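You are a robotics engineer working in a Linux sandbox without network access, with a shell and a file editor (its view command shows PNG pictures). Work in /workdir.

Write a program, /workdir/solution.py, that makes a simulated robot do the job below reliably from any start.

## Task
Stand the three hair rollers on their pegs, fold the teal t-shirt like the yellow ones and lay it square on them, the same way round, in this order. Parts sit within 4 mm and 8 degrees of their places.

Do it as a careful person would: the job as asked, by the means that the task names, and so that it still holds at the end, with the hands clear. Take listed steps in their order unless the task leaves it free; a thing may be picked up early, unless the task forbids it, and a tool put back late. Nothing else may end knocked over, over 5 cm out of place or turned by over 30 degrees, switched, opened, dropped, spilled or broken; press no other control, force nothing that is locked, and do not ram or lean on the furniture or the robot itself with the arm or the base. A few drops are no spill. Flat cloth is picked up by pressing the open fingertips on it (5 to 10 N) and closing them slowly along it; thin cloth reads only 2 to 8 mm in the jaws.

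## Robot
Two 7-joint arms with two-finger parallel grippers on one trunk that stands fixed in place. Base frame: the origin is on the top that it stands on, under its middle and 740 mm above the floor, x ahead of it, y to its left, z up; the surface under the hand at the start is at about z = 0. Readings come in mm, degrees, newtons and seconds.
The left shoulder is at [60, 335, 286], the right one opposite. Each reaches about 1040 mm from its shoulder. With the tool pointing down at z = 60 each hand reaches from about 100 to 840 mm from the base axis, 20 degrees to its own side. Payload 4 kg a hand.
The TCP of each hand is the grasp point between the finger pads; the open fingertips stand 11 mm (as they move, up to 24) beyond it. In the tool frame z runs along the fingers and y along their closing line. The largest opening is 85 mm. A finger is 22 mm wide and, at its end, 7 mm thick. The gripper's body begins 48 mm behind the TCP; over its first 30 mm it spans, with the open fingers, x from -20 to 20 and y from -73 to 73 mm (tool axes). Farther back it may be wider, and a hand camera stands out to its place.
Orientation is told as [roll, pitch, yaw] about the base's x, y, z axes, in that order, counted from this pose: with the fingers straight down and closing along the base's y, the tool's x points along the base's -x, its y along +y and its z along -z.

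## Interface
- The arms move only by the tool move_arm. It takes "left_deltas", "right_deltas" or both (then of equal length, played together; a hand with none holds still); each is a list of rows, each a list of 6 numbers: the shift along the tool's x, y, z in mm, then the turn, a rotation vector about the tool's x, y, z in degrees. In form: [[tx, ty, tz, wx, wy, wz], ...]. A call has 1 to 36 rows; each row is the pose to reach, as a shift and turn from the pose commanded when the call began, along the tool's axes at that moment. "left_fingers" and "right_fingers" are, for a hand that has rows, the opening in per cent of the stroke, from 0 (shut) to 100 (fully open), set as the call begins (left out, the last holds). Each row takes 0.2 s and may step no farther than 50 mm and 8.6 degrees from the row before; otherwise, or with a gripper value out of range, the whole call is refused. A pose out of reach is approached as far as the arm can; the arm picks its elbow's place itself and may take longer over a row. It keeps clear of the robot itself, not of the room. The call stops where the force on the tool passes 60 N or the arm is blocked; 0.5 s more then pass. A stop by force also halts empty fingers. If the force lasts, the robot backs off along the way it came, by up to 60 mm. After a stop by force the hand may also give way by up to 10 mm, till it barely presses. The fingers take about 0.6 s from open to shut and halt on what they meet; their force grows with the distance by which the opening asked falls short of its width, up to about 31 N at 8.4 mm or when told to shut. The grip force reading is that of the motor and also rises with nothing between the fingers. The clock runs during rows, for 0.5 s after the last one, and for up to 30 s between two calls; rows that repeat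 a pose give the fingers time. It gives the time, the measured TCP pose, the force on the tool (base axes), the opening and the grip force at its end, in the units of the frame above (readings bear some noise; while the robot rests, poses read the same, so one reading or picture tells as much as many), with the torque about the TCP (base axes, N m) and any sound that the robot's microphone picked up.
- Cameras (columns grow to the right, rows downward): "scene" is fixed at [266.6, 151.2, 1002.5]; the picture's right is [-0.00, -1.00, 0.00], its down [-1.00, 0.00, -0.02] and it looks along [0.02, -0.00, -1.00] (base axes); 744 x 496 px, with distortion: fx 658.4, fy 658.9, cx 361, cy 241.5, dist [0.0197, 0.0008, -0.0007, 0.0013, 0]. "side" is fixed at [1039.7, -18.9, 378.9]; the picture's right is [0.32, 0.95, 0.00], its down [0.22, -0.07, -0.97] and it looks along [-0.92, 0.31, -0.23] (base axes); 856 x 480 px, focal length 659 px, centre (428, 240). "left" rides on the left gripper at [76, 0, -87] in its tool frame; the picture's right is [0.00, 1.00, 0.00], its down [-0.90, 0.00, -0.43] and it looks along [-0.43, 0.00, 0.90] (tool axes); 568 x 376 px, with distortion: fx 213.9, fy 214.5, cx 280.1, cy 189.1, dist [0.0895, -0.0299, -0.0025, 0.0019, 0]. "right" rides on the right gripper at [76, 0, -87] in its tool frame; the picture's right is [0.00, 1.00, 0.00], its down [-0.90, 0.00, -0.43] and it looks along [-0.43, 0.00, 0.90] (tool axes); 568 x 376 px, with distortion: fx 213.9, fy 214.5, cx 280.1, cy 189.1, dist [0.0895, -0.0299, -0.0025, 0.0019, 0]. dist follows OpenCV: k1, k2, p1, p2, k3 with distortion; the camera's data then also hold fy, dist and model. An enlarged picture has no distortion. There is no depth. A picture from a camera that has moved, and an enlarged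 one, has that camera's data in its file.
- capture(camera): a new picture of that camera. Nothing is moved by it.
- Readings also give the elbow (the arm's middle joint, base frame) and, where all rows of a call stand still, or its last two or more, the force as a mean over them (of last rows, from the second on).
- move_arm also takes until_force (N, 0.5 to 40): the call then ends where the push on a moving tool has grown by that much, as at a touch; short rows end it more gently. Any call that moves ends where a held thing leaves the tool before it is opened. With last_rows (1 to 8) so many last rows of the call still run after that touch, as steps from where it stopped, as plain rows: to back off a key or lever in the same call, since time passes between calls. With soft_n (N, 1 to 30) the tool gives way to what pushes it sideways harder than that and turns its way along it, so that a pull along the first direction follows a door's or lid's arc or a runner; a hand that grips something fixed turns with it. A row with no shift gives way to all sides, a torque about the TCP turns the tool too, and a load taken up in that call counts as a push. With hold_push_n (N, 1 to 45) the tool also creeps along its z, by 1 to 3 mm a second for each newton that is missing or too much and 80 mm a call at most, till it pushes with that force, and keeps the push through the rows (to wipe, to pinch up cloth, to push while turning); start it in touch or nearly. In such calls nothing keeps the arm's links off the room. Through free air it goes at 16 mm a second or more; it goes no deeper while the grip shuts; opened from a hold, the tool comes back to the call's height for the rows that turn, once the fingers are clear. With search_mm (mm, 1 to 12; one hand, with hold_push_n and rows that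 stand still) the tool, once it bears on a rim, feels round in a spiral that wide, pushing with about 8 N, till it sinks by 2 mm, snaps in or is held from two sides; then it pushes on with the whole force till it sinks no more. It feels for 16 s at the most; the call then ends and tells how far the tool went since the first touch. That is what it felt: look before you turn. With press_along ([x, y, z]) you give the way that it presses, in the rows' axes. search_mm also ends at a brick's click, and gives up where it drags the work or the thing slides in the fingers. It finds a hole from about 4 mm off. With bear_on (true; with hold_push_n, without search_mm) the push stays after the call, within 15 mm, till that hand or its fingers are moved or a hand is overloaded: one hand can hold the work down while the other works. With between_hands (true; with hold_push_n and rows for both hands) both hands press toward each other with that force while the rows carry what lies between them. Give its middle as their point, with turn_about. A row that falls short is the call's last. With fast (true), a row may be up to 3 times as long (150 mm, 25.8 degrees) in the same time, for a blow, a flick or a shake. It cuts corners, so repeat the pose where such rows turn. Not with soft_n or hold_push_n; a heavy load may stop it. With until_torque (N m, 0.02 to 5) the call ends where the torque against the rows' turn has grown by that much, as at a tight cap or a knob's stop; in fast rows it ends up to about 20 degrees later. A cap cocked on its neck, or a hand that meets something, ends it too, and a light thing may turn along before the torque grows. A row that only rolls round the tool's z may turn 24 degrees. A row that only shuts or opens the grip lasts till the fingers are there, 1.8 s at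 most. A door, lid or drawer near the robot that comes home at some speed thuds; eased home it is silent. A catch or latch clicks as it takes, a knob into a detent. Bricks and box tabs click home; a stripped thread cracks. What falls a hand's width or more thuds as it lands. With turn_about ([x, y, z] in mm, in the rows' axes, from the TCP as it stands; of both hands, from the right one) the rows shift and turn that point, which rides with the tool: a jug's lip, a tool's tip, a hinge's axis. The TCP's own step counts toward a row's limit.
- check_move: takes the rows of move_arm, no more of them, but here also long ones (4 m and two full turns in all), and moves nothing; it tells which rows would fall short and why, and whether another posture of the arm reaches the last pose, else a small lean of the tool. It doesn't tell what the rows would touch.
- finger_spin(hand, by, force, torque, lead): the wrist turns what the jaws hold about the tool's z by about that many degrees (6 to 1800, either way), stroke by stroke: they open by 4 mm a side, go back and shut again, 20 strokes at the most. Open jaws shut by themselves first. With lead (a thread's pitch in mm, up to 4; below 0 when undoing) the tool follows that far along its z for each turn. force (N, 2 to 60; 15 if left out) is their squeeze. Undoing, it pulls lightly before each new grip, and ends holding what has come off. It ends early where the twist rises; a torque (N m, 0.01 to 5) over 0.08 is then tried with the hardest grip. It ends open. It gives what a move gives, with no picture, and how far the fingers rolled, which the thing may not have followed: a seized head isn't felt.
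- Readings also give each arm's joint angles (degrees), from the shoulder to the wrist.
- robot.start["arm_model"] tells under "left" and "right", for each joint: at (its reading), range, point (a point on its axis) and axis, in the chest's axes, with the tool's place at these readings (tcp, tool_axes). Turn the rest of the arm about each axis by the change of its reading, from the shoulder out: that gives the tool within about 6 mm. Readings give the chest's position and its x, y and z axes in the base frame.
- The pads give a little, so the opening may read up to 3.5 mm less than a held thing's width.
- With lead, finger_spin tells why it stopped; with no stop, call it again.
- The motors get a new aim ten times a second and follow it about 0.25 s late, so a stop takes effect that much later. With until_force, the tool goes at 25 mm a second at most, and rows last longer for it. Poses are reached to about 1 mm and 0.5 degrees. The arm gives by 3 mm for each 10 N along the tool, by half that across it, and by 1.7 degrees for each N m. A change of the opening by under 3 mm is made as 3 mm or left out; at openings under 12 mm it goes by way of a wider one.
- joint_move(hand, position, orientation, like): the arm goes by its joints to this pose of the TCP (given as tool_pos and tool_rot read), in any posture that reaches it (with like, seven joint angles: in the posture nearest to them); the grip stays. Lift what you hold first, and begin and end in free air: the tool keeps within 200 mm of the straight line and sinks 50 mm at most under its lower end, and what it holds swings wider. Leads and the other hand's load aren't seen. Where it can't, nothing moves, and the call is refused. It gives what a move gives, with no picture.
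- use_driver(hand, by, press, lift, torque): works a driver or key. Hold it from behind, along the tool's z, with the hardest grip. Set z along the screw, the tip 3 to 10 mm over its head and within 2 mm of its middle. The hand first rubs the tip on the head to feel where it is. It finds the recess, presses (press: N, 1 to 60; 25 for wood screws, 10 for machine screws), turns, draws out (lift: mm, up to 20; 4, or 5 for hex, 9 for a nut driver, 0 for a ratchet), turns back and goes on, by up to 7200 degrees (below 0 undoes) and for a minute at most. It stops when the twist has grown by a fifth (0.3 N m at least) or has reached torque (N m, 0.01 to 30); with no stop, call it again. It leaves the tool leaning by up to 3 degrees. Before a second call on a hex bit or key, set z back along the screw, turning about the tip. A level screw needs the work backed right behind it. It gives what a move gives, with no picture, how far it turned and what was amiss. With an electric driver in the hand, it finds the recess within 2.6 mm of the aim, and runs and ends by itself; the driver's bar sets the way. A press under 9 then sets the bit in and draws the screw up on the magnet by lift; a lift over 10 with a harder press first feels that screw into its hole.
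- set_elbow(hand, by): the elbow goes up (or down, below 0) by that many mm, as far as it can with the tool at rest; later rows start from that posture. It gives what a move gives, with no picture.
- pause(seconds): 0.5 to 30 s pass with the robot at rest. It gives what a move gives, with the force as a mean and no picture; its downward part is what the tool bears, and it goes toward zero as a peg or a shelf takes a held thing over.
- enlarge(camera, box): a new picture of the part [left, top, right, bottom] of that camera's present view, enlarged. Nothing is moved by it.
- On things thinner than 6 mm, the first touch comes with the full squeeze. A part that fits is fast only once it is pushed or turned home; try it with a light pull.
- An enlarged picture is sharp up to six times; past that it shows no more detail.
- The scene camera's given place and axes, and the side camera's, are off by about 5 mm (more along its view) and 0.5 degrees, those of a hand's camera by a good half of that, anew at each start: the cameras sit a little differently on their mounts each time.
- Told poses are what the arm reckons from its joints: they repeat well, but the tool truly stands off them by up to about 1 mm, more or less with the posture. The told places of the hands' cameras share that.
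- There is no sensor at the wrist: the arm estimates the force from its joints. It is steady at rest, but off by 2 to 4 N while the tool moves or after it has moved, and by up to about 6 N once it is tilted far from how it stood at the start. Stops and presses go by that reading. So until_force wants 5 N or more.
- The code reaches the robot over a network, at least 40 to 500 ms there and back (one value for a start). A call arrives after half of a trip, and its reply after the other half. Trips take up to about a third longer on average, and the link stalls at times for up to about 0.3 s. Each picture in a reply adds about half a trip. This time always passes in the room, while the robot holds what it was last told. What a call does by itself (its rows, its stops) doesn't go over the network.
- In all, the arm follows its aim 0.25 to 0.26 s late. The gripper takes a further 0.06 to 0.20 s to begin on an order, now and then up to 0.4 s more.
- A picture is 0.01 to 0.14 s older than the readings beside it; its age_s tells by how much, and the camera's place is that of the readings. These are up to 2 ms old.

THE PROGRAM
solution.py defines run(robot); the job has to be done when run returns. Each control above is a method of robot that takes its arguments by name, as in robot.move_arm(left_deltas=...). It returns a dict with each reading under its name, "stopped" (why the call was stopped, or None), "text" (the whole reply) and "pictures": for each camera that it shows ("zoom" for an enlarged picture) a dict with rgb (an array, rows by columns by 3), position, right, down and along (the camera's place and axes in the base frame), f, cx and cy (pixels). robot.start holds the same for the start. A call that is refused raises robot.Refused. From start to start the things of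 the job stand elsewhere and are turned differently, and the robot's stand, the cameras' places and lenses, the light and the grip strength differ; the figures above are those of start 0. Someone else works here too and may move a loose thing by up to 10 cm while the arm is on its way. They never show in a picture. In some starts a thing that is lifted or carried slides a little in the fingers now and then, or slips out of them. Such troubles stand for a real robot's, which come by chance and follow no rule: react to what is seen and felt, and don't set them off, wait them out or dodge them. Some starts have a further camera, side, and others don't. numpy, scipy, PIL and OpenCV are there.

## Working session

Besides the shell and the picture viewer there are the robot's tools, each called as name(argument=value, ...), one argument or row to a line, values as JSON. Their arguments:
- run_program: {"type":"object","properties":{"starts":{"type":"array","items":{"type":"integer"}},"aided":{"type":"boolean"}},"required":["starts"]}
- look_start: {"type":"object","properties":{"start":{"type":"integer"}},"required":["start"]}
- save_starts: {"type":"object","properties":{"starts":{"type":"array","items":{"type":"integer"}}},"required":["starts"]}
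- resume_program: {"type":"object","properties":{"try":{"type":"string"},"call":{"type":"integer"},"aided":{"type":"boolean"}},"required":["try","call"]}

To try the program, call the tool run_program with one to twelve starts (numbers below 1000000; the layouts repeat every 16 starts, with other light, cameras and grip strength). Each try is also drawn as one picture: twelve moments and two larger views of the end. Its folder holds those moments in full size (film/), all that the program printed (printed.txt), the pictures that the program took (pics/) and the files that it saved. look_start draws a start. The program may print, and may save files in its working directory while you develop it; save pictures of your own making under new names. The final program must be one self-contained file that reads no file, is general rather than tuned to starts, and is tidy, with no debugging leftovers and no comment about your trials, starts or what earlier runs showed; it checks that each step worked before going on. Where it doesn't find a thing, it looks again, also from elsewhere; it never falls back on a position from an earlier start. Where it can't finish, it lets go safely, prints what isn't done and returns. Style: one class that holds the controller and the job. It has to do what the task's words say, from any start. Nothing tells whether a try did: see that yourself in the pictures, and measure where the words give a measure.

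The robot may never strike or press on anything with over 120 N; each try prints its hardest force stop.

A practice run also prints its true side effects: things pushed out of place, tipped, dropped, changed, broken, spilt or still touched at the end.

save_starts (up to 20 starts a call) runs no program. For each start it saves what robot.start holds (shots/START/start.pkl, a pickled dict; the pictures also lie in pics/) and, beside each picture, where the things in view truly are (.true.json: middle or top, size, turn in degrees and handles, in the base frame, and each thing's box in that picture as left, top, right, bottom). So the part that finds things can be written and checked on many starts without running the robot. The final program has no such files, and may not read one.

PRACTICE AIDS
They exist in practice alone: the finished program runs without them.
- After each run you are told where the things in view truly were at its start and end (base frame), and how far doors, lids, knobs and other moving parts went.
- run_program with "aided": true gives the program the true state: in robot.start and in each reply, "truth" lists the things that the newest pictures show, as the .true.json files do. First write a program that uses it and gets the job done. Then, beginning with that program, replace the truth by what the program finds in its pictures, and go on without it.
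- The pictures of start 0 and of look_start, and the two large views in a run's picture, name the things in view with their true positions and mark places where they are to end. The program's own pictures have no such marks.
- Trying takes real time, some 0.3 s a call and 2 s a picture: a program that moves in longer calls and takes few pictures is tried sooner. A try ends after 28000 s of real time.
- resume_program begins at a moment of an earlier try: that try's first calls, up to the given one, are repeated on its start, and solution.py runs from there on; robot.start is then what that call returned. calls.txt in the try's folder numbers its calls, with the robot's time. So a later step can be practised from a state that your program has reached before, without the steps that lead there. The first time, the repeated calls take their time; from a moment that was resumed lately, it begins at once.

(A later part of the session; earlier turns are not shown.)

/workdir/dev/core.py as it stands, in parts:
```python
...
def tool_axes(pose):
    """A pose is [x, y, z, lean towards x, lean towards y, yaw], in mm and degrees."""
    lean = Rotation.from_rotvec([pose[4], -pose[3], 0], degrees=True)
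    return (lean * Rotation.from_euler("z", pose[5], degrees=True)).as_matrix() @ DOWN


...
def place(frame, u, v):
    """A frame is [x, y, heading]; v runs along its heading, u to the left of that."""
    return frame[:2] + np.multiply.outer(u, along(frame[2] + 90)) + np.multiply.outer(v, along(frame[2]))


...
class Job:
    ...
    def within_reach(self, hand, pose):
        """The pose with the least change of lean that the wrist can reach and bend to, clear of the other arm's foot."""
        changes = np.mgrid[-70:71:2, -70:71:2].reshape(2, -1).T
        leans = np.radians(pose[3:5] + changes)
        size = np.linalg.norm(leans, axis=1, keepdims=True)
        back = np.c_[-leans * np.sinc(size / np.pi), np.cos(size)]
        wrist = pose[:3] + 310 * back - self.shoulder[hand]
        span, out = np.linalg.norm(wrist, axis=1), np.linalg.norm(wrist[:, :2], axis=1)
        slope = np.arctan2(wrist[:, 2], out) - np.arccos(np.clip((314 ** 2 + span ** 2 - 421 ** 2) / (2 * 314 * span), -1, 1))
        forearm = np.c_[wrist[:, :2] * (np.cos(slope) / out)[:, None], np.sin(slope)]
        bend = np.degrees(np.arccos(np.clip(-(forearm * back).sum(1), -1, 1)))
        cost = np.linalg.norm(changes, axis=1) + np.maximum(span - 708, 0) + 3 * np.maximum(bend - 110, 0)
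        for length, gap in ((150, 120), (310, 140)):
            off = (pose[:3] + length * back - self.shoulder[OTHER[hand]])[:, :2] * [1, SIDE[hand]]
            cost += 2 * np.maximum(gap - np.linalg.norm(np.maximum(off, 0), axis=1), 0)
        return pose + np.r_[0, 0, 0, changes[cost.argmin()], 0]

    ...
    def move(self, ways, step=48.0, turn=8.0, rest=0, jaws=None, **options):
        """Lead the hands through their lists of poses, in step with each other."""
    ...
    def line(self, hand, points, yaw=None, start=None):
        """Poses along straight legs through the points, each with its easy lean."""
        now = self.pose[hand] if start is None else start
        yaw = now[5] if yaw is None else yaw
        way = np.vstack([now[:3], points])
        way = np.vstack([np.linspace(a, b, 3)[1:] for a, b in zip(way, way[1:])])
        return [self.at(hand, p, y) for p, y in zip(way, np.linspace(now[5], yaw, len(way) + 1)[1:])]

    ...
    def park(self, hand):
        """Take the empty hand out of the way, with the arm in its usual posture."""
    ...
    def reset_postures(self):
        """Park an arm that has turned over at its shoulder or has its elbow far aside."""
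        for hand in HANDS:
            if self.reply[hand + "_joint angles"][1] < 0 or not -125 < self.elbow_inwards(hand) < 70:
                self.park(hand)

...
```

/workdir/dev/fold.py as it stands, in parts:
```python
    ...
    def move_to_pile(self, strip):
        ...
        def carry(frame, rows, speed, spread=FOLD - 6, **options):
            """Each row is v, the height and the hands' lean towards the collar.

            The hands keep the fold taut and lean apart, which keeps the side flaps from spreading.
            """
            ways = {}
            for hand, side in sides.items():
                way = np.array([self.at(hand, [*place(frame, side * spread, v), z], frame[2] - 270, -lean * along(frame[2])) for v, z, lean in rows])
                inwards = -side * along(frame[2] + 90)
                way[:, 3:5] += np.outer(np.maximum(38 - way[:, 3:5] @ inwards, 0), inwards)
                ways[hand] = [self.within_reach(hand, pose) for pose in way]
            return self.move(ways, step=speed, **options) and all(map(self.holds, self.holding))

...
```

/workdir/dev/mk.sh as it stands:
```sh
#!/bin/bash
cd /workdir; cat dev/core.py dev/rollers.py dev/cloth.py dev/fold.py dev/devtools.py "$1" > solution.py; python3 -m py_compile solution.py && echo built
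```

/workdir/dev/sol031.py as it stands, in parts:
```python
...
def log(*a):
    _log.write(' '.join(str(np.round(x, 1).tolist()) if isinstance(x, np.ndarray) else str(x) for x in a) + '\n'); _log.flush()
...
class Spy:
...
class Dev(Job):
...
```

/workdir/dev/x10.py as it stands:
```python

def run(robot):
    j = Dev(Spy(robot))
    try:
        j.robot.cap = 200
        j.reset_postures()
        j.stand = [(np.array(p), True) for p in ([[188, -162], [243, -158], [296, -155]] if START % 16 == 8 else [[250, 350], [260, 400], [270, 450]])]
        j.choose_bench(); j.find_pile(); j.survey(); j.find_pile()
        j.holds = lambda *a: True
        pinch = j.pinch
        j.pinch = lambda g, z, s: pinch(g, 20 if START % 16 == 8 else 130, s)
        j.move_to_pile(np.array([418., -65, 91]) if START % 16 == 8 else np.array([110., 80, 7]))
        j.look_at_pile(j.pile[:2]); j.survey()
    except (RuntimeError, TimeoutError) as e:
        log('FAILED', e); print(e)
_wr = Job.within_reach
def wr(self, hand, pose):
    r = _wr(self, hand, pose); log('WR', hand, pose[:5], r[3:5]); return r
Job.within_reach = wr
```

run_program(
  starts=[8,24,40,13],
)

```text
start 8: the program ran to its end; ended at 68 s after 31 calls; force stops 0; side effects: none; picture: runs/042_start8/film.png
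truly, at the start (base frame, mm): roller stand middle [241.0, -157.0, 39.0], turned -86.0 degrees; hair roller middle [115.0, -130.0, 39.0], turned -86.0 degrees; hair roller middle [87.0, -203.0, 39.0], turned -86.0 degrees; hair roller middle [40.0, -148.0, 39.0], turned -86.0 degrees; teal t-shirt middle [174.0, 143.0, 36.0], its own corners (two of the hem, then the upper outer ends) [[247.0, 139.0, 3.0], [162.0, 122.0, 20.0], [158.0, 244.0, 1.0], [228.0, 66.0, 1.0]], the middle of its top edge [81.0, 191.0, 3.0], 17% lying open; roller board middle [169.0, -162.0, 4.0], turned -86.0 degrees
truly, at the end (base frame, mm): roller stand middle [241.0, -157.0, 39.0], turned -86.0 degrees; hair roller middle [115.0, -130.0, 39.0], turned -86.0 degrees; hair roller middle [87.0, -203.0, 39.0], turned -86.0 degrees; hair roller middle [40.0, -148.0, 39.0], turned -86.0 degrees; teal t-shirt middle [174.0, 143.0, 36.0], its own corners (two of the hem, then the upper outer ends) [[247.0, 139.0, 3.0], [162.0, 122.0, 20.0], [158.0, 244.0, 1.0], [228.0, 66.0, 1.0]], the middle of its top edge [81.0, 191.0, 3.0], 17% lying open; roller board middle [169.0, -162.0, 4.0], turned -86.0 degrees

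start 24: the program ran to its end; ended at 58 s after 32 calls; force stops 0; side effects: none; picture: runs/042_start24/film.png
truly, at the start (base frame, mm): roller stand middle [241.0, -157.0, 39.0], turned -86.0 degrees; hair roller middle [115.0, -130.0, 39.0], turned -86.0 degrees; hair roller middle [87.0, -203.0, 39.0], turned -86.0 degrees; hair roller middle [40.0, -148.0, 39.0], turned -86.0 degrees; teal t-shirt middle [174.0, 143.0, 36.0], its own corners (two of the hem, then the upper outer ends) [[247.0, 139.0, 3.0], [162.0, 122.0, 20.0], [158.0, 244.0, 1.0], [228.0, 66.0, 1.0]], the middle of its top edge [81.0, 191.0, 3.0], 17% lying open; roller board middle [169.0, -162.0, 4.0], turned -86.0 degrees
truly, at the end (base frame, mm): roller stand middle [241.0, -157.0, 39.0], turned -86.0 degrees; hair roller middle [115.0, -130.0, 39.0], turned -86.0 degrees; hair roller middle [87.0, -203.0, 39.0], turned -86.0 degrees; hair roller middle [40.0, -148.0, 39.0], turned -86.0 degrees; teal t-shirt middle [174.0, 143.0, 36.0], its own corners (two of the hem, then the upper outer ends) [[247.0, 139.0, 3.0], [162.0, 122.0, 20.0], [158.0, 244.0, 1.0], [228.0, 66.0, 1.0]], the middle of its top edge [81.0, 191.0, 3.0], 17% lying open; roller board middle [169.0, -162.0, 4.0], turned -86.0 degrees

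start 40: the program ran to its end; ended at 67 s after 31 calls; force stops 0; side effects: none; picture: runs/042_start40/film.png
truly, at the start (base frame, mm): roller stand middle [241.0, -158.0, 39.0], turned -86.0 degrees; hair roller middle [115.0, -131.0, 39.0], turned -86.0 degrees; hair roller middle [87.0, -204.0, 39.0], turned -86.0 degrees; hair roller middle [40.0, -148.0, 39.0], turned -86.0 degrees; teal t-shirt middle [174.0, 143.0, 36.0], its own corners (two of the hem, then the upper outer ends) [[247.0, 139.0, 3.0], [162.0, 122.0, 20.0], [158.0, 244.0, 1.0], [228.0, 66.0, 1.0]], the middle of its top edge [81.0, 191.0, 3.0], 17% lying open; roller board middle [169.0, -162.0, 4.0], turned -86.0 degrees
truly, at the end (base frame, mm): roller stand middle [241.0, -158.0, 39.0], turned -86.0 degrees; hair roller middle [115.0, -131.0, 39.0], turned -86.0 degrees; hair roller middle [87.0, -204.0, 39.0], turned -86.0 degrees; hair roller middle [40.0, -148.0, 39.0], turned -86.0 degrees; teal t-shirt middle [174.0, 143.0, 36.0], its own corners (two of the hem, then the upper outer ends) [[247.0, 139.0, 3.0], [162.0, 122.0, 20.0], [158.0, 244.0, 1.0], [228.0, 66.0, 1.0]], the middle of its top edge [81.0, 191.0, 3.0], 17% lying open; roller board middle [169.0, -162.0, 4.0], turned -86.0 degrees

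start 13: the program ran to its end; ended at 58 s after 30 calls; force stops 0; side effects: none; picture: runs/042_start13/film.png
truly, at the start (base frame, mm): roller stand middle [292.0, 404.0, 39.0], turned 101.0 degrees; hair roller middle [420.0, 393.0, 39.0], turned 101.0 degrees; hair roller middle [439.0, 469.0, 39.0], turned 101.0 degrees; hair roller middle [493.0, 421.0, 39.0], turned 101.0 degrees; teal t-shirt middle [326.0, 107.0, 36.0], its own corners (two of the hem, then the upper outer ends) [[253.0, 111.0, 3.0], [338.0, 128.0, 20.0], [342.0, 6.0, 1.0], [272.0, 184.0, 1.0]], the middle of its top edge [419.0, 59.0, 3.0], 17% lying open; roller board middle [363.0, 418.0, 4.0], turned 101.0 degrees; folded yellow t-shirt middle [329.0, -271.0, 39.0], turned 118.0 degrees; folded yellow t-shirt middle [322.0, -279.0, 18.0], turned 116.0 degrees; linen board middle [325.0, -276.0, 4.0], turned 117.0 degrees
truly, at the end (base frame, mm): roller stand middle [292.0, 404.0, 39.0], turned 101.0 degrees; hair roller middle [420.0, 393.0, 39.0], turned 101.0 degrees; hair roller middle [439.0, 469.0, 39.0], turned 101.0 degrees; hair roller middle [493.0, 421.0, 39.0], turned 101.0 degrees; teal t-shirt middle [326.0, 107.0, 36.0], its own corners (two of the hem, then the upper outer ends) [[253.0, 111.0, 3.0], [338.0, 128.0, 20.0], [342.0, 6.0, 1.0], [272.0, 184.0, 1.0]], the middle of its top edge [419.0, 59.0, 3.0], 17% lying open; folded yellow t-shirt middle [329.0, -271.0, 39.0], turned 118.0 degrees; folded yellow t-shirt middle [322.0, -279.0, 18.0], turned 116.0 degrees; linen board middle [325.0, -276.0, 4.0], turned 117.0 degrees
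```

```bash
cd /workdir && for s in 8 13; do tail -42 runs/042_start$s/log.txt | grep -E '^WR|L .* R |FAIL' | cut -c1-330; echo; done; grep -c reach runs/042_*/log.txt
```

```text
#10 move n=5 t=26.9 dt=2.8 real=1 L 413,45,292 F1,-1,0 w85.1 E172,234 J43,20,6,84,-2,75,-120 R 360,-300,380 F0,0,1 w85.1 E102,-337 J-2,6,-8,88,1,96,-6 
#12 move n=9 t=31.8 dt=4.9 real=3 L 173,539,379 F1,0,1 w85.1 E-79,351 J6,-20,45,104,14,91,38 R 360,-300,380 F0,0,0 w85.1 E102,-337 J-2,6,-8,88,1,96,-6 
#14 move n=7 t=35.4 dt=3.6 real=2 L 493,178,73 F1,-1,-2 w50.4 E320,185 J30,45,23,90,-22,61,-0 R 337,175,70 F0,-0,-1 w49.9 E223,-66 J59,48,-14,83,28,49,-86 
#15 move n=2 t=36.5 dt=1.1 real=1 L 492,178,46 F1,-1,0 w50.4 E333,182 J30,47,22,91,-22,58,0 R 337,175,43 F-0,-0,-1 w49.9 E226,-54 J60,50,-12,84,29,46,-87 
#16 move n=3 t=37.7 dt=1.2 real=1 L 492,178,50 F1,-1,-1 w0.0 E331,182 J30,47,22,91,-22,58,0 R 337,175,47 F-0,-1,-1 w0.0 E225,-56 J60,50,-13,84,29,46,-87 
WR left [501.8, 178.5, 150.0, -38.0, -0.7] [-38.0, -0.7]
WR left [501.8, 178.5, 320.0, -38.0, -0.7] [-24.0, -6.7]
WR right [325.8, 175.4, 150.0, 38.0, 0.7] [38.0, 0.7]
WR right [325.8, 175.4, 320.0, 38.0, 0.7] [38.0, 0.7]
#17 move n=10 t=40.4 dt=2.7 real=2 L 502,178,322 F-2,-0,-1 w0.0 E322,291 J10,39,-4,53,-10,110,-16 R 327,175,319 F-2,-0,-3 w0.0 E95,-127 J82,29,1,77,39,71,-92 
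WR left [419.0, 450.9, 340.0, -22.3, -30.7] [-16.3, -28.7]
WR right [315.6, 308.5, 340.0, 19.0, 33.2] [19.0, 33.2]
#18 move n=9 t=43.6 dt=3.2 real=2 L 419,451,340 F-0,0,2 w0.0 E246,423 J-25,30,11,70,-20,111,-20 R 317,308,339 F-2,0,-1 w0.0 E170,-159 J59,29,-20,76,28,42,-35 
WR left [295.1, 666.6, 320.0, 11.1, -36.3] [11.1, -36.3]
WR right [346.5, 498.3, 320.0, 15.4, 44.4] [15.4, 44.4]
#19 move n=11 t=46.5 dt=2.9 real=2 L 295,666,319 F1,-1,2 w0.0 E191,545 J-57,36,26,68,-32,114,-27 R 348,498,318 F-2,-1,1 w0.0 E230,-26 J62,56,-33,38,38,45,22 
WR left [280.7, 662.2, 285.0, 11.1, -36.3] [11.1, -36.3]
WR left [232.9, 647.6, 235.0, 15.9, -34.9] [15.9, -34.9]
WR left [137.3, 618.3, 150.0, 25.5, -32.0] [25.5, -32.0]
WR left [65.5, 596.4, 87.0, 35.0, -29.0] [35.0, -29.0]
WR right [332.2, 493.9, 285.0, 12.6, 43.6] [12.6, 43.6]
WR right [284.3, 479.3, 235.0, 9.4, 42.6] [9.4, 42.6]
WR right [188.7, 450.0, 150.0, -6.4, 37.8] [-6.4, 37.8]
WR right [117.0, 428.1, 87.0, 25.1, 47.4] [-26.9, 37.4]
#21 move n=15 t=50.7 dt=4.2 real=3 L 84,601,103 F1,-3,2 w0.0 E50,626 J-91,44,26,109,-33,79,31 R 141,435,105 F1,-1,1 w0.0 E310,-33 J51,68,-52,67,29,28,21  right hand out of reach, approached as far as the arm can: row 13 (row 13: the arm would meet the robot's body; short by 6.0 mm and 1.0 degrees)
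#23 move n=4 t=52.8 dt=2.1 real=1 L 71,612,120 F2,-2,1 w44.9 E46,621 J-92,43,27,106,-31,83,30 R 145,432,108 F3,3,-0 w43.7 E313,-37 J50,68,-52,68,29,28,21  right hand out of reach, approached as far as the arm can: row 3 (row 3: the arm would meet the robot's body; short by 19.0 mm and 0.0 degrees)
WR left [155.1, 662.5, 250.0, 11.1, -36.3] [11.1, -36.3]
WR right [228.2, 423.4, 250.0, -5.5, 38.1] [-5.5, 38.1]
#24 move n=4 t=55.0 dt=2.2 real=1 L 154,662,250 F0,-2,0 w44.9 E148,564 J-68,36,30,84,-22,104,-6 R 226,424,250 F-1,-1,1 w43.9 E272,-76 J51,52,-48,62,31,42,17 
#25 move n=14 t=59.8 dt=4.8 real=3 L 173,539,379 F2,0,-1 w84.9 E16,269 J-58,-10,2,102,1,88,61 R 359,-300,381 F1,-1,0 w43.9 E100,-323 J18,5,14,88,-1,97,-4 
#27 move n=2 t=61.8 dt=2.0 real=1 L 173,539,380 F1,-2,-0 w84.9 E58,338 J-58,1,4,94,0,100,62 R 359,-300,381 F1,-1,1 w85.1 E100,-323 J18,5,14,88,-1,96,-4 
#28 move n=5 t=65.7 dt=3.9 real=2 L 387,244,399 F2,1,1 w84.9 E113,343 J-8,8,-26,82,3,95,-102 R 359,-300,381 F1,-1,1 w85.1 E100,-323 J18,5,14,88,-1,96,-4 
#30 move n=5 t=67.8 dt=2.1 real=1 L 413,45,289 F1,-1,0 w84.9 E221,281 J19,24,-30,83,12,77,-132 R 359,-300,381 F0,-0,1 w85.1 E100,-323 J18,5,14,88,-1,96,-4 

#10 move n=9 t=15.3 dt=3.8 real=2 L 450,491,400 F-2,2,-1 w85.1 E141,445 J-52,20,-45,71,14,95,10 R 311,-271,380 F0,-0,-1 w85.1 E24,-399 J58,-11,36,101,6,88,-23 
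#12 move n=5 t=19.0 dt=3.7 real=2 L 340,186,181 F1,2,0 w50.4 E155,409 J-36,18,-62,125,8,41,52 R 360,32,181 F-1,-1,-1 w49.9 E123,-134 J74,29,44,103,-37,56,-97 
#13 move n=2 t=20.2 dt=1.2 real=1 L 340,186,155 F1,1,0 w50.4 E180,410 J-30,21,-58,127,12,35,49 R 360,32,155 F-0,-1,-1 w49.9 E131,-123 J73,31,42,105,-40,52,-94 
#14 move n=3 t=22.1 dt=1.9 real=1 L 341,187,158 F0,1,-2 w0.0 E177,410 J-31,20,-58,127,12,36,49 R 360,32,158 F-1,-1,-1 w0.0 E130,-124 J73,30,42,105,-39,52,-94 
WR left [339.5, 196.8, 150.0, 4.6, -37.7] [4.6, -37.7]
WR left [339.5, 196.8, 320.0, -1.2, -38.4] [-1.2, -38.4]
WR right [360.9, 22.1, 150.0, -4.6, 37.7] [-4.6, 37.7]
WR right [360.9, 22.1, 320.0, -4.6, 37.7] [-4.6, 37.7]
#15 move n=10 t=24.9 dt=2.8 real=2 L 339,197,320 F0,1,-3 w0.0 E88,553 J-80,33,-99,114,-4,60,67 R 361,22,321 F1,-2,-2 w0.0 E123,-280 J43,11,20,105,-47,61,-85 
WR left [254.6, -31.5, 340.0, 11.7, -36.1] [11.7, -36.1]
WR right [309.0, -198.9, 340.0, -23.9, 32.2] [-23.9, 32.2]
#16 move n=6 t=27.1 dt=2.2 real=2 L 255,-32,339 F1,1,-0 w0.0 E44,398 J-89,10,-144,120,-10,32,26 R 309,-199,340 F-0,-0,-1 w0.0 E142,-308 J20,11,29,103,-32,98,-57 
WR left [170.8, -262.9, 320.0, 1.0, -42.9] [1.0, -42.9]
WR right [256.1, -416.8, 320.0, -31.1, 26.2] [-31.1, 26.2]
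#17 move n=9 t=29.7 dt=2.6 real=2 L 171,-264,320 F-0,1,-0 w0.0 E33,196 J-86,-18,-150,100,-48,31,27 R 256,-417,320 F-2,0,-3 w0.0 E205,-347 J-4,20,38,98,-10,107,-16 
WR left [183.9, -255.6, 285.0, 3.9, -41.3] [3.9, -41.3]
WR left [227.6, -231.4, 235.0, 14.0, -35.7] [14.0, -35.7]
WR left [315.1, -182.9, 150.0, 5.3, -40.5] [5.3, -40.5]
WR left [380.7, -146.5, 87.0, -3.4, -45.4] [-3.4, -45.4]
WR right [269.2, -409.6, 285.0, -29.7, 27.0] [-29.7, 27.0]
WR right [313.0, -385.3, 235.0, -26.9, 28.5] [-26.9, 28.5]
WR right [400.4, -336.8, 150.0, -31.5, 26.0] [-31.5, 26.0]
WR right [466.0, -300.5, 87.0, -40.3, 21.1] [-40.3, 21.1]
#19 move n=15 t=34.4 dt=4.7 real=4 L 381,-146,87 F1,-0,-1 w0.0 E228,67 J-126,-47,-150,111,-98,58,107 R 466,-300,86 F-2,-1,-2 w0.0 E429,-292 J7,62,29,71,-32,101,-34 
#21 move n=4 t=37.0 dt=2.6 real=2 L 386,-80,151 F2,-1,-2 w44.8 E211,119 J-129,-37,-145,115,-87,62,104 R 524,-331,152 F-2,0,-0 w43.5 E439,-329 J1,64,29,49,-32,117,-40 
WR left [270.9, -165.1, 250.0, 18.4, -33.2] [18.4, -33.2]
WR right [392.1, -383.7, 250.0, -18.4, 33.2] [-18.4, 33.2]
#22 move n=4 t=39.1 dt=2.1 real=2 L 272,-165,250 F1,2,-1 w44.8 E-22,170 J-68,-24,-119,113,-58,25,48 R 392,-384,250 F-0,-1,-3 w43.5 E267,-384 J-13,30,22,92,-26,96,-20 
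#23 move n=12 t=44.3 dt=5.2 real=3 L 450,490,400 F-1,0,-1 w44.8 E261,245 J-161,-30,-98,71,-31,102,54 R 310,-271,380 F0,-2,-2 w85.1 E5,-346 J11,-8,-2,100,-0,88,-13 
#25 move n=2 t=46.7 dt=2.4 real=1 L 450,490,400 F-1,1,0 w84.8 E262,245 J-160,-31,-98,71,-31,102,53 R 310,-271,380 F-1,0,-1 w84.8 E79,-332 J11,2,-2,92,0,99,-13 
#27 move n=5 t=55.0 dt=2.1 real=2 L 408,130,401 F-0,1,-0 w84.8 E173,338 J-1,16,-42,74,11,93,-40 R 360,-300,380 F-2,-0,-1 w85.1 E102,-330 J7,6,2,88,-0,96,-5 
#29 move n=5 t=57.6 dt=2.6 real=2 L 214,81,292 F1,0,-1 w84.8 E128,322 J14,10,-51,103,7,78,-67 R 360,-300,380 F-1,0,-1 w85.1 E102,-330 J7,6,2,88,-0,96,-5 

runs/042_start13/log.txt:0
runs/042_start24/log.txt:2
runs/042_start40/log.txt:1
runs/042_start8/log.txt:2
```

```bash
cd /workdir && python3 - <<'EOF'
def sub(p,a,b):
    s=open(p).read(); assert s.count(a)==1,(p,a,s.count(a)); open(p,'w').write(s.replace(a,b))
sub('dev/core.py','np.maximum(span - 708, 0) + 3 *','np.abs(span - np.clip(span, 275, 708)) + 3 *')
sub('dev/core.py','((150, 120), (310, 140))','((150, 140), (310, 160))')
s=open('dev/fold.py').read()
a=s.index('            ways = {}\n            for hand, side in sides.items():'); b=s.index('            return self.move(ways, step=speed')
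s=s[:a]+'''            ways = {hand: [self.within_reach(hand, np.r_[place(frame, side * spread, v), z, -place(frame * [0, 0, 1], side * 38, lean), frame[2] - 270])
                           for v, z, lean in rows] for hand, side in sides.items()}
'''+s[b:]
open('dev/fold.py','w').write(s)
EOF
grep -n "tilt" dev/{core,rollers,cloth,fold}.py; dev/mk.sh dev/x10.py
```

```text
dev/core.py:165:    def at(self, hand, point, yaw=None, tilt=(0.0, 0.0)):
dev/core.py:166:        lean = tilt + self.easy_lean(hand, point - 5.2 * np.r_[tilt, 0])
built
```

run_program(
  starts=[8,24,40,13,0,6],
)

```text
start 8: the program ran to its end; ended at 68 s after 31 calls; force stops 0; side effects: none; picture: runs/043_start8/film.png
truly, at the start (base frame, mm): roller stand middle [241.0, -157.0, 39.0], turned -86.0 degrees; hair roller middle [115.0, -130.0, 39.0], turned -86.0 degrees; hair roller middle [87.0, -203.0, 39.0], turned -86.0 degrees; hair roller middle [40.0, -148.0, 39.0], turned -86.0 degrees; teal t-shirt middle [174.0, 143.0, 36.0], its own corners (two of the hem, then the upper outer ends) [[247.0, 139.0, 3.0], [162.0, 122.0, 20.0], [158.0, 244.0, 1.0], [228.0, 66.0, 1.0]], the middle of its top edge [81.0, 191.0, 3.0], 17% lying open; roller board middle [169.0, -162.0, 4.0], turned -86.0 degrees
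truly, at the end (base frame, mm): roller stand middle [241.0, -157.0, 39.0], turned -86.0 degrees; hair roller middle [115.0, -130.0, 39.0], turned -86.0 degrees; hair roller middle [87.0, -203.0, 39.0], turned -86.0 degrees; hair roller middle [40.0, -148.0, 39.0], turned -86.0 degrees; teal t-shirt middle [174.0, 143.0, 36.0], its own corners (two of the hem, then the upper outer ends) [[247.0, 139.0, 3.0], [162.0, 122.0, 20.0], [158.0, 244.0, 1.0], [228.0, 66.0, 1.0]], the middle of its top edge [81.0, 191.0, 3.0], 17% lying open; roller board middle [169.0, -162.0, 4.0], turned -86.0 degrees

start 24: the program ran to its end; ended at 55 s after 32 calls; force stops 0; side effects: none; picture: runs/043_start24/film.png
truly, at the start (base frame, mm): roller stand middle [241.0, -157.0, 39.0], turned -86.0 degrees; hair roller middle [115.0, -130.0, 39.0], turned -86.0 degrees; hair roller middle [87.0, -203.0, 39.0], turned -86.0 degrees; hair roller middle [40.0, -148.0, 39.0], turned -86.0 degrees; teal t-shirt middle [174.0, 143.0, 36.0], its own corners (two of the hem, then the upper outer ends) [[247.0, 139.0, 3.0], [162.0, 122.0, 20.0], [158.0, 244.0, 1.0], [228.0, 66.0, 1.0]], the middle of its top edge [81.0, 191.0, 3.0], 17% lying open; roller board middle [169.0, -162.0, 4.0], turned -86.0 degrees
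truly, at the end (base frame, mm): roller stand middle [241.0, -157.0, 39.0], turned -86.0 degrees; hair roller middle [115.0, -130.0, 39.0], turned -86.0 degrees; hair roller middle [87.0, -203.0, 39.0], turned -86.0 degrees; hair roller middle [40.0, -148.0, 39.0], turned -86.0 degrees; teal t-shirt middle [174.0, 143.0, 36.0], its own corners (two of the hem, then the upper outer ends) [[247.0, 139.0, 3.0], [162.0, 122.0, 20.0], [158.0, 244.0, 1.0], [228.0, 66.0, 1.0]], the middle of its top edge [81.0, 191.0, 3.0], 17% lying open; roller board middle [169.0, -162.0, 4.0], turned -86.0 degrees

start 40: the program ran to its end; ended at 67 s after 31 calls; force stops 0; side effects: none; picture: runs/043_start40/film.png
truly, at the start (base frame, mm): roller stand middle [241.0, -158.0, 39.0], turned -86.0 degrees; hair roller middle [115.0, -131.0, 39.0], turned -86.0 degrees; hair roller middle [87.0, -204.0, 39.0], turned -86.0 degrees; hair roller middle [40.0, -148.0, 39.0], turned -86.0 degrees; teal t-shirt middle [174.0, 143.0, 36.0], its own corners (two of the hem, then the upper outer ends) [[247.0, 139.0, 3.0], [162.0, 122.0, 20.0], [158.0, 244.0, 1.0], [228.0, 66.0, 1.0]], the middle of its top edge [81.0, 191.0, 3.0], 17% lying open; roller board middle [169.0, -162.0, 4.0], turned -86.0 degrees
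truly, at the end (base frame, mm): roller stand middle [241.0, -158.0, 39.0], turned -86.0 degrees; hair roller middle [115.0, -131.0, 39.0], turned -86.0 degrees; hair roller middle [87.0, -204.0, 39.0], turned -86.0 degrees; hair roller middle [40.0, -148.0, 39.0], turned -86.0 degrees; teal t-shirt middle [174.0, 143.0, 36.0], its own corners (two of the hem, then the upper outer ends) [[247.0, 139.0, 3.0], [162.0, 122.0, 20.0], [158.0, 244.0, 1.0], [228.0, 66.0, 1.0]], the middle of its top edge [81.0, 191.0, 3.0], 17% lying open; roller board middle [169.0, -162.0, 4.0], turned -86.0 degrees

start 13: the program ran to its end; ended at 64 s after 30 calls; force stops 0; side effects: none; picture: runs/043_start13/film.png
truly, at the start (base frame, mm): roller stand middle [292.0, 404.0, 39.0], turned 101.0 degrees; hair roller middle [420.0, 393.0, 39.0], turned 101.0 degrees; hair roller middle [439.0, 469.0, 39.0], turned 101.0 degrees; hair roller middle [493.0, 421.0, 39.0], turned 101.0 degrees; teal t-shirt middle [326.0, 107.0, 36.0], its own corners (two of the hem, then the upper outer ends) [[253.0, 111.0, 3.0], [338.0, 128.0, 20.0], [342.0, 6.0, 1.0], [272.0, 184.0, 1.0]], the middle of its top edge [419.0, 59.0, 3.0], 17% lying open; roller board middle [363.0, 418.0, 4.0], turned 101.0 degrees; folded yellow t-shirt middle [329.0, -271.0, 39.0], turned 118.0 degrees; folded yellow t-shirt middle [322.0, -279.0, 18.0], turned 116.0 degrees; linen board middle [325.0, -276.0, 4.0], turned 117.0 degrees
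truly, at the end (base frame, mm): roller stand middle [292.0, 404.0, 39.0], turned 101.0 degrees; hair roller middle [420.0, 393.0, 39.0], turned 101.0 degrees; hair roller middle [439.0, 469.0, 39.0], turned 101.0 degrees; hair roller middle [493.0, 421.0, 39.0], turned 101.0 degrees; teal t-shirt middle [326.0, 107.0, 36.0], its own corners (two of the hem, then the upper outer ends) [[253.0, 111.0, 3.0], [338.0, 128.0, 20.0], [342.0, 6.0, 1.0], [272.0, 184.0, 1.0]], the middle of its top edge [419.0, 59.0, 3.0], 17% lying open; folded yellow t-shirt middle [329.0, -271.0, 39.0], turned 118.0 degrees; folded yellow t-shirt middle [322.0, -279.0, 18.0], turned 116.0 degrees; linen board middle [325.0, -276.0, 4.0], turned 117.0 degrees

start 0: the program ran to its end; ended at 48 s after 29 calls; force stops 0; side effects: none; picture: runs/043_start0/film.png
truly, at the start (base frame, mm): roller stand middle [284.0, 369.0, 39.0], turned 103.0 degrees; hair roller middle [413.0, 363.0, 39.0], turned 103.0 degrees; hair roller middle [429.0, 440.0, 39.0], turned 103.0 degrees; hair roller middle [484.0, 393.0, 39.0], turned 103.0 degrees; teal t-shirt middle [335.0, 81.0, 35.0], its own corners (two of the hem, then the upper outer ends) [[360.0, 21.0, 1.0], [313.0, 72.0, 1.0], [347.0, 187.0, 2.0], [375.0, 105.0, 1.0]], the middle of its top edge [356.0, 96.0, 78.0], 17% lying open; roller board middle [354.0, 386.0, 4.0], turned 103.0 degrees; folded yellow t-shirt middle [375.0, -175.0, 39.0], turned 73.0 degrees; folded yellow t-shirt middle [365.0, -175.0, 18.0], turned 70.0 degrees; linen board middle [369.0, -176.0, 4.0], turned 72.0 degrees
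truly, at the end (base frame, mm): roller stand middle [284.0, 369.0, 39.0], turned 103.0 degrees; hair roller middle [413.0, 363.0, 39.0], turned 103.0 degrees; hair roller middle [429.0, 440.0, 39.0], turned 103.0 degrees; hair roller middle [484.0, 393.0, 39.0], turned 103.0 degrees; teal t-shirt middle [335.0, 81.0, 35.0], its own corners (two of the hem, then the upper outer ends) [[360.0, 21.0, 1.0], [313.0, 72.0, 1.0], [347.0, 187.0, 2.0], [375.0, 105.0, 1.0]], the middle of its top edge [356.0, 96.0, 78.0], 17% lying open; folded yellow t-shirt middle [375.0, -175.0, 39.0], turned 73.0 degrees; folded yellow t-shirt middle [365.0, -175.0, 18.0], turned 70.0 degrees; linen board middle [369.0, -176.0, 4.0], turned 72.0 degrees; roller board middle [354.0, 386.0, 4.0], turned 103.0 degrees

start 6: the program ran to its end; ended at 40 s after 20 calls; force stops 0; side effects: none; picture: runs/043_start6/film.png
truly, at the start (base frame, mm): roller stand middle [252.0, 426.0, 39.0], turned 104.0 degrees; hair roller middle [381.0, 422.0, 39.0], turned 104.0 degrees; hair roller middle [396.0, 499.0, 39.0], turned 104.0 degrees; hair roller middle [452.0, 453.0, 39.0], turned 104.0 degrees; teal t-shirt middle [335.0, 81.0, 35.0], its own corners (two of the hem, then the upper outer ends) [[360.0, 21.0, 1.0], [313.0, 72.0, 1.0], [347.0, 187.0, 2.0], [375.0, 105.0, 1.0]], the middle of its top edge [356.0, 96.0, 78.0], 17% lying open; roller board middle [322.0, 444.0, 4.0], turned 104.0 degrees; folded yellow t-shirt middle [323.0, -186.0, 39.0], turned 67.0 degrees; folded yellow t-shirt middle [313.0, -190.0, 18.0], turned 64.0 degrees; linen board middle [317.0, -187.0, 4.0], turned 66.0 degrees
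truly, at the end (base frame, mm): roller stand middle [252.0, 426.0, 39.0], turned 104.0 degrees; hair roller middle [381.0, 422.0, 39.0], turned 104.0 degrees; hair roller middle [396.0, 499.0, 39.0], turned 104.0 degrees; hair roller middle [452.0, 453.0, 39.0], turned 104.0 degrees; teal t-shirt middle [335.0, 81.0, 35.0], its own corners (two of the hem, then the upper outer ends) [[360.0, 21.0, 1.0], [313.0, 72.0, 1.0], [347.0, 187.0, 2.0], [375.0, 105.0, 1.0]], the middle of its top edge [356.0, 96.0, 78.0], 17% lying open; folded yellow t-shirt middle [323.0, -186.0, 39.0], turned 67.0 degrees; folded yellow t-shirt middle [313.0, -190.0, 18.0], turned 64.0 degrees; linen board middle [317.0, -187.0, 4.0], turned 66.0 degrees
the shirt did not get to the pile
```

```bash
cd /workdir && for s in 8 0; do tail -37 runs/043_start$s/log.txt | grep -E '^WR|L .* R |FAIL' | cut -c1-330 | head -29; echo; done; grep reach runs/043_*/log.txt | cut -c1-400
```

```text
#14 move n=7 t=33.0 dt=3.7 real=2 L 492,177,72 F1,0,1 w50.4 E320,184 J30,45,23,91,-22,61,-0 R 335,174,68 F-2,-0,0 w49.9 E226,-66 J59,48,-15,83,30,49,-87 
#15 move n=2 t=34.9 dt=1.9 real=1 L 492,177,46 F0,-1,0 w50.4 E332,180 J30,47,22,91,-23,58,0 R 334,174,42 F-1,1,-1 w49.9 E228,-55 J60,50,-14,84,31,46,-88 
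#16 move n=3 t=36.6 dt=1.7 real=1 L 492,177,50 F0,-1,-0 w0.0 E331,181 J30,47,22,91,-22,58,0 R 334,175,46 F0,-0,0 w0.0 E227,-56 J60,50,-14,84,31,47,-88 
WR left [501.8, 178.5, 150.0, -38.0, -0.7] [-38.0, -0.7]
WR left [501.8, 178.5, 320.0, -38.0, -0.7] [-24.0, -6.7]
WR right [325.8, 175.4, 150.0, 38.0, 0.7] [38.0, 0.7]
WR right [325.8, 175.4, 320.0, 38.0, 0.7] [38.0, 0.7]
#17 move n=10 t=40.0 dt=3.4 real=2 L 503,177,320 F-1,0,0 w0.0 E323,291 J10,39,-5,53,-10,109,-16 R 324,175,317 F-2,-1,0 w0.0 E100,-126 J80,30,-2,77,41,72,-94 
WR left [419.9, 449.5, 340.0, -22.6, -30.5] [-16.6, -28.5]
WR right [315.2, 308.0, 340.0, 22.6, 30.5] [22.6, 30.5]
#18 move n=8 t=43.1 dt=3.1 real=2 L 420,449,340 F0,-1,2 w0.0 E247,423 J-25,30,11,70,-20,111,-20 R 312,308,337 F-2,0,-2 w0.0 E164,-149 J62,30,-20,75,34,46,-40 
WR left [297.1, 665.2, 320.0, 10.5, -36.5] [10.5, -36.5]
WR right [345.6, 496.0, 320.0, -10.5, 36.5] [-2.5, 48.5]
#19 move n=11 t=45.9 dt=2.8 real=2 L 297,664,319 F0,-3,3 w0.0 E192,543 J-57,36,26,68,-32,114,-26 R 343,496,316 F-1,-2,-0 w0.0 E289,-40 J53,62,-50,32,27,50,34 
WR left [282.6, 661.1, 285.0, 10.5, -36.5] [10.5, -36.5]
WR left [234.6, 647.3, 235.0, 15.3, -35.1] [15.3, -35.1]
WR left [138.5, 619.7, 150.0, 24.9, -32.4] [24.9, -32.4]
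WR left [66.4, 599.0, 87.0, 34.5, -29.6] [34.5, -29.6]
WR right [331.2, 491.9, 285.0, -10.5, 36.5] [-4.5, 44.5]
WR right [283.1, 478.1, 235.0, -5.7, 37.9] [-5.7, 37.9]
WR right [187.0, 450.5, 150.0, 3.9, 40.7] [-6.1, 40.7]
WR right [114.9, 429.9, 87.0, 13.6, 43.4] [-36.4, 29.4]
#21 move n=16 t=50.6 dt=4.7 real=4 L 67,597,87 F1,-3,1 w0.0 E29,639 J-95,47,25,108,-33,78,36 R 127,432,97 F1,-1,2 w0.0 E324,-22 J51,75,-59,56,23,43,28  right hand out of reach, approached as far as the arm can: row 15 (row 15: the arm would meet the robot's body; short by 20.0 mm and 6.0 degrees)
#23 move n=4 t=53.4 dt=2.8 real=2 L 17,640,151 F3,-2,2 w44.9 E12,624 J-98,45,28,95,-28,93,32 R 171,387,162 F0,-2,1 w43.9 E354,-73 J42,69,-63,62,22,48,28 
WR left [157.1, 663.6, 250.0, 10.5, -36.5] [10.5, -36.5]
WR right [226.0, 423.2, 250.0, -10.5, 36.5] [-10.5, 36.5]
#24 move n=4 t=55.6 dt=2.2 real=2 L 157,664,249 F0,-3,2 w44.9 E149,565 J-68,36,30,83,-22,104,-6 R 225,423,249 F-0,-2,1 w43.9 E290,-72 J50,56,-52,57,29,47,20 
#25 move n=14 t=60.3 dt=4.7 real=3 L 172,541,379 F1,-0,-0 w84.9 E16,268 J-59,-10,3,102,0,88,61 R 358,-300,381 F-0,0,2 w43.9 E98,-328 J11,5,5,88,-0,96,-5 
#27 move n=2 t=62.1 dt=1.8 real=1 L 173,541,379 F-0,0,0 w84.9 E59,338 J-58,1,4,94,-0,100,62 R 357,-300,381 F-0,0,2 w84.9 E98,-328 J11,5,5,88,-0,96,-5 

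#12 move n=5 t=17.7 dt=3.6 real=2 L 342,187,181 F1,-0,0 w50.5 E179,450 J-42,24,-75,124,21,43,38 R 359,32,181 F-0,1,-0 w50.0 E105,-107 J81,32,55,103,-44,60,-91 
#13 move n=2 t=18.9 dt=1.2 real=1 L 342,187,154 F2,-1,1 w50.5 E201,445 J-36,26,-69,127,25,38,36 R 359,33,154 F-0,-0,2 w50.0 E113,-95 J79,34,53,105,-46,57,-88 
#14 move n=3 t=20.9 dt=2.0 real=1 L 341,187,157 F3,-0,0 w0.0 E198,446 J-37,26,-69,127,24,38,36 R 359,32,158 F-1,-0,1 w0.0 E112,-97 J79,34,53,105,-46,57,-89 
WR left [339.5, 196.8, 150.0, 4.6, -37.7] [4.6, -37.7]
WR left [339.5, 196.8, 320.0, 4.6, -37.7] [4.6, -37.7]
WR right [360.9, 22.1, 150.0, -4.6, 37.7] [-4.6, 37.7]
WR right [360.9, 22.1, 320.0, -4.6, 37.7] [-4.6, 37.7]
#15 move n=10 t=23.6 dt=2.7 real=2 L 339,197,320 F3,-0,-2 w0.0 E92,603 J-80,42,-111,118,10,54,51 R 361,22,320 F1,1,1 w0.0 E114,-260 J56,12,36,106,-50,64,-82 
WR left [307.1, 74.0, 340.0, -3.3, -37.9] [-3.3, -37.9]
WR right [291.8, -101.3, 340.0, 3.3, 37.9] [3.3, 37.9]
#16 move n=4 t=25.9 dt=2.3 real=1 L 308,75,339 F1,-0,-2 w0.0 E167,533 J-59,34,-108,114,5,50,48 R 292,-101,339 F-0,1,2 w0.0 E10,-417 J56,-14,36,123,-32,56,-100 
WR left [274.4, -52.6, 320.0, -11.1, -36.3] [-11.1, -36.3]
WR right [223.0, -221.0, 320.0, 11.1, 36.3] [11.1, 36.3]
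#17 move n=7 t=27.9 dt=2.0 real=2 L 275,-52,319 F1,1,-2 w0.0 E257,424 J-22,32,-88,107,6,44,47 R 222,-221,320 F-1,0,1 w0.0 E-127,-495 J40,-37,33,134,-16,61,-110 
WR left [288.8, -57.0, 285.0, -11.1, -36.3] [-11.1, -36.3]
WR left [336.6, -71.6, 235.0, -15.9, -34.9] [-15.9, -34.9]
WR left [432.2, -100.9, 150.0, -25.5, -32.0] [-25.5, -32.0]
WR left [504.0, -122.8, 87.0, -35.0, -29.0] [-35.0, -29.0]
WR right [237.3, -225.3, 285.0, 11.1, 36.3] [11.1, 36.3]
WR right [285.1, -240.0, 235.0, 6.3, 37.8] [6.3, 37.8]
WR right [380.8, -269.2, 150.0, -3.2, 40.7] [-3.2, 40.7]
WR right [452.5, -291.1, 87.0, -12.8, 43.6] [-12.8, 43.6]
#19 move n=15 t=31.9 dt=4.0 real=3 L 504,-122,87 F2,1,-1 w0.0 E466,248 J13,81,-60,40,15,84,67 R 452,-292,87 F0,1,1 w0.0 E292,-609 J127,-60,130,100,3,58,-97 
#21 move n=4 t=34.5 dt=2.6 real=1 L 555,-80,151 F2,1,-1 w44.3 E462,233 J15,80,-59,21,14,102,70 R 471,-354,152 F0,1,2 w44.0 E262,-613 J123,-56,128,89,2,74,-96 
WR left [414.4, -56.7, 250.0, -11.1, -36.3] [-11.1, -36.3]
WR right [341.3, -295.8, 250.0, 11.1, 36.3] [11.1, 36.3]
#22 move n=4 t=37.6 dt=3.1 real=2 L 415,-57,249 F2,1,-0 w44.3 E344,397 J-11,45,-67,94,8,47,61 R 341,-295,250 F0,1,2 w44.0 E30,-480 J74,-22,92,129,-20,53,-76 
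#23 move n=12 t=41.2 dt=3.6 real=2 L 450,490,400 F2,-0,-0 w44.3 E163,360 J-13,15,13,73,-3,93,26 R 359,-173,380 F0,-0,1 w85.3 E73,-303 J80,3,57,91,-3,87,-23 
#25 move n=2 t=43.0 dt=1.8 real=1 L 450,489,400 F2,0,1 w85.3 E163,360 J-13,15,13,73,-3,93,25 R 359,-173,380 F0,0,2 w85.3 E79,-274 J80,7,61,89,-6,90,-19 

runs/043_start24/log.txt:#22 move n=16 t=38.5 dt=3.6 real=3 L 76,602,99 F1,-2,0 w0.0 E44,631 J-92,45,26,108,-33,79,32 R 130,437,103 F0,0,2 w0.0 E367,-50 J44,82,-74,65,45,34,19  right hand out of reach, approached as far as the arm can: row 14 (row 14: the arm would meet the robot's body; short by 4.0 mm and 1.0 degrees)
runs/043_start40/log.txt:#21 move n=16 t=48.0 dt=4.0 real=4 L 78,596,100 F-0,-2,-2 w0.0 E45,628 J-92,45,26,110,-32,78,32 R 138,431,108 F1,-2,-2 w0.0 E339,-46 J47,72,-57,68,24,27,29  right hand out of reach, approached as far as the arm can: row 14 (row 14: the arm would meet the robot's body; short by 12.0 mm and 4.0 degrees)
runs/043_start8/log.txt:#21 move n=16 t=50.6 dt=4.7 real=4 L 67,597,87 F1,-3,1 w0.0 E29,639 J-95,47,25,108,-33,78,36 R 127,432,97 F1,-1,2 w0.0 E324,-22 J51,75,-59,56,23,43,28  right hand out of reach, approached as far as the arm can: row 15 (row 15: the arm would meet the robot's body; short by 20.0 mm and 6.0 degrees)
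```

```bash
cd /workdir && tail -20 runs/043_start6/log.txt | cut -c1-500; grep -B12 '^final' runs/031_start214/log.txt | cut -c1-230; cat > dev/x13.py <<'EOF'

def run(robot):
    j = Dev(Spy(robot))
    j.reset_postures(); j.park('right'); j.park('left')
    pile = np.array([191.7, 537, 198.0])
    def P(side, spread, v, z, lean, out):
        return np.r_[place(pile, side * spread, v), z, -place(pile * [0, 0, 1], side * out, lean), pile[2] - 270]
    j.move({'left': j.line('left', [[300, 660, 330]], -72)}, step=100, turn=20)
    j.move({'right': j.line('right', [[350, 200, 330]], -72)}, step=100, turn=20)
    j.move({'left': [P(-1, 88, -70, 235, 5, 38), P(-1, 88, 105, 130, 25, 38)], 'right': [P(1, 88, -70, 235, 5, 38), P(1, 88, 30, 150, 15, 38)]})
    log(j.pose)
    now, axes = j.pose['right'], tool_axes(j.pose['right'])
    for spread in (75, 88):
      for z in (87, 100):
        log('spread', spread, 'z', z)
        for out in (10, 20, 30, 38):
            row = []
            for lean in (5, 15, 25, 35, 45):
                pose = P(1, spread, 105, z, lean, out)
                r = robot.check_move(right_deltas=[[*map(float, axes.T @ (pose - now)[:3]), *map(float, Rotation.from_matrix(axes.T @ tool_axes(pose)).as_rotvec(degrees=True))]])
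                m = re.search(r'short by ([\d.]+)', r['text'])
                row.append(('B' if 'body' in r['text'] else 'R') + m[1] if m else 'ok')
            log(out, row)
    log(r['text'])
EOF
dev/mk.sh dev/x13.py
```

```text
#12 capture left
#13 move n=9 t=23.6 dt=3.9 real=2 L 450,491,400 F1,1,-1 w85.3 E139,466 J-57,23,-55,71,18,96,6 R 306,-183,380 F1,1,0 w85.3 E39,-351 J34,-4,4,97,0,87,-31 
#14 capture right
pile [326.4, -182.3, -26.0] 199.8 223.35
view 3 
#15 move n=5 t=27.6 dt=4.0 real=2 L 342,187,180 F1,1,-1 w50.3 E177,449 J-42,24,-74,125,20,43,40 R 360,32,181 F0,1,1 w50.0 E144,-164 J65,26,30,103,-30,52,-104 
#16 move n=2 t=28.8 dt=1.2 real=1 L 341,187,155 F-1,-0,0 w50.3 E199,445 J-36,26,-68,127,24,38,37 R 360,32,155 F1,1,2 w50.0 E153,-153 J64,28,28,105,-32,48,-101 
#17 move n=3 t=31.5 dt=2.7 real=2 L 341,187,158 F-1,-1,-0 w0.0 E196,445 J-37,26,-69,127,23,38,37 R 360,33,159 F0,2,1 w0.0 E152,-154 J64,28,29,104,-32,48,-102 
WR left [339.5, 196.8, 150.0, 4.6, -37.7] [4.6, -37.7]
WR left [339.5, 196.8, 320.0, 4.6, -37.7] [4.6, -37.7]
WR right [360.9, 22.1, 150.0, -4.6, 37.7] [-4.6, 37.7]
WR right [360.9, 22.1, 320.0, -4.6, 37.7] [-4.6, 37.7]
#18 move n=10 t=34.5 dt=3.0 real=2 L 339,196,320 F0,0,-2 w0.0 E91,600 J-81,41,-111,118,9,54,52 R 360,22,321 F-1,0,0 w0.0 E129,-298 J29,10,3,105,-44,59,-87 
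WR left [288.9, 76.4, 340.0, -5.6, -37.6] [-5.6, -37.6]
WR right [262.8, -97.6, 340.0, 5.6, 37.6] [5.6, 37.6]
#19 move n=4 t=36.9 dt=2.4 real=2 L 289,78,339 F0,2,-2 w0.0 E170,538 J-59,35,-109,115,4,52,51 R 262,-98,340 F2,-1,1 w0.0 E-48,-380 J22,-16,6,126,-38,59,-98 
WR left [237.3, -50.3, 320.0, -15.5, -34.7] [-15.5, -34.7]
WR right [165.7, -211.1, 320.0, 15.5, 34.7] [15.5, 34.7]
#20 move n=7 t=39.4 dt=2.5 real=2 L 246,-27,322 F1,-1,-2 w0.0 E243,444 J-29,32,-94,110,3,47,51 R 195,-190,322 F-1,-0,0 w0.0 E-181,-395 J14,-37,14,137,-29,66,-104 stopped in row 5 (right hand): the arm was blocked (forearm on something outside); the commanded pose is now t hardest press of base, trunk or arm so far: 52 N
FAILED the shirt did not get to the pile
#142 move n=3 t=254.4 dt=1.7 real=23 L 340,170,30 F-0,-1,3 w6.3 E298,321 J4,35,-21,135,7,6,56 R 357,28,32 F2,1,5 w6.3 E253,-142 J45,40,2,111,-28,24,-101 
#143 move n=10 t=257.8 dt=3.4 real=50 L 339,173,320 F-0,-0,-0 w6.3 E65,339 J-20,2,-38,104,-12,73,69 R 356,25,320 F0,0,0 w5.2 E133,-241 J53,16,13,87,-14,71,-120 
#144 move n=4 t=260.0 dt=2.2 real=26 L 286,58,340 F0,-0,0 w6.1 E77,339 J-6,3,-49,100,-8,71,57 R 265,-90,339 F-0,1,1 w5.2 E44,-361 J53,-5,14,106,-10,72,-135 
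#145 move n=7 t=262.8 dt=2.8 real=32 L 232,-64,319 F-1,-1,0 w6.1 E184,295 J19,19,-54,91,7,68,40 R 174,-202,320 F1,-0,0 w5.2 E-55,-462 J47,-25,15,124,-9,76,-144 
#146 capture side
#147 move n=15 t=266.6 dt=3.8 real=54 L 453,-157,87 F-2,-1,2 w6.1 E395,134 J31,68,-40,44,19,82,58 R 394,-295,87 F0,2,2 w5.2 E339,-253 J17,43,41,109,-41,71,-66 
#148 capture side
#149 move n=4 t=269.4 dt=2.8 real=25 L 482,-150,173 F-1,-0,-0 w44.1 E385,124 J33,67,-39,28,18,98,61 R 422,-328,169 F-1,-0,0 w44.1 E314,-272 J14,38,44,98,-34,85,-72 
#150 move n=4 t=271.1 dt=1.7 real=3 L 372,-80,250 F0,-0,-0 w44.1 E274,257 J21,33,-43,82,13,65,51 R 282,-291,250 F2,-0,-0 w44.1 E59,-341 J39,-2,50,122,-14,70,-97 
#151 move n=11 t=274.1 dt=3.0 real=5 L 450,490,400 F-0,0,0 w44.1 E174,338 J-1,15,31,73,-8,93,30 R 308,-182,380 F-1,0,0 w84.8 E44,-352 J43,-4,12,97,1,87,-31 
#152 capture right
#153 enlarge right
final [[-112.2, -124.9], [119.9, 115.7]] [[-104.2, -116.5], [112.0, 114.2]] 20.09 8.4 5.7 0.0
built
```

run_program(
  starts=[8],
)

```text
start 8: the program ran to its end; ended at 37 s after 86 calls; force stops 0; side effects: none; picture: runs/044_start8/film.png
truly, at the start (base frame, mm): roller stand middle [241.0, -157.0, 39.0], turned -86.0 degrees; hair roller middle [115.0, -130.0, 39.0], turned -86.0 degrees; hair roller middle [87.0, -203.0, 39.0], turned -86.0 degrees; hair roller middle [40.0, -148.0, 39.0], turned -86.0 degrees; teal t-shirt middle [174.0, 143.0, 36.0], its own corners (two of the hem, then the upper outer ends) [[247.0, 139.0, 3.0], [162.0, 122.0, 20.0], [158.0, 244.0, 1.0], [228.0, 66.0, 1.0]], the middle of its top edge [81.0, 191.0, 3.0], 17% lying open; roller board middle [169.0, -162.0, 4.0], turned -86.0 degrees
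truly, at the end (base frame, mm): roller stand middle [241.0, -157.0, 39.0], turned -86.0 degrees; hair roller middle [115.0, -130.0, 39.0], turned -86.0 degrees; hair roller middle [87.0, -203.0, 39.0], turned -86.0 degrees; hair roller middle [40.0, -148.0, 39.0], turned -86.0 degrees; teal t-shirt middle [174.0, 143.0, 36.0], its own corners (two of the hem, then the upper outer ends) [[247.0, 139.0, 3.0], [162.0, 122.0, 20.0], [158.0, 244.0, 1.0], [228.0, 66.0, 1.0]], the middle of its top edge [81.0, 191.0, 3.0], 17% lying open; folded yellow t-shirt middle [187.0, 540.0, 39.0], turned -73.0 degrees; linen board middle [191.0, 544.0, 4.0], turned -74.0 degrees
```

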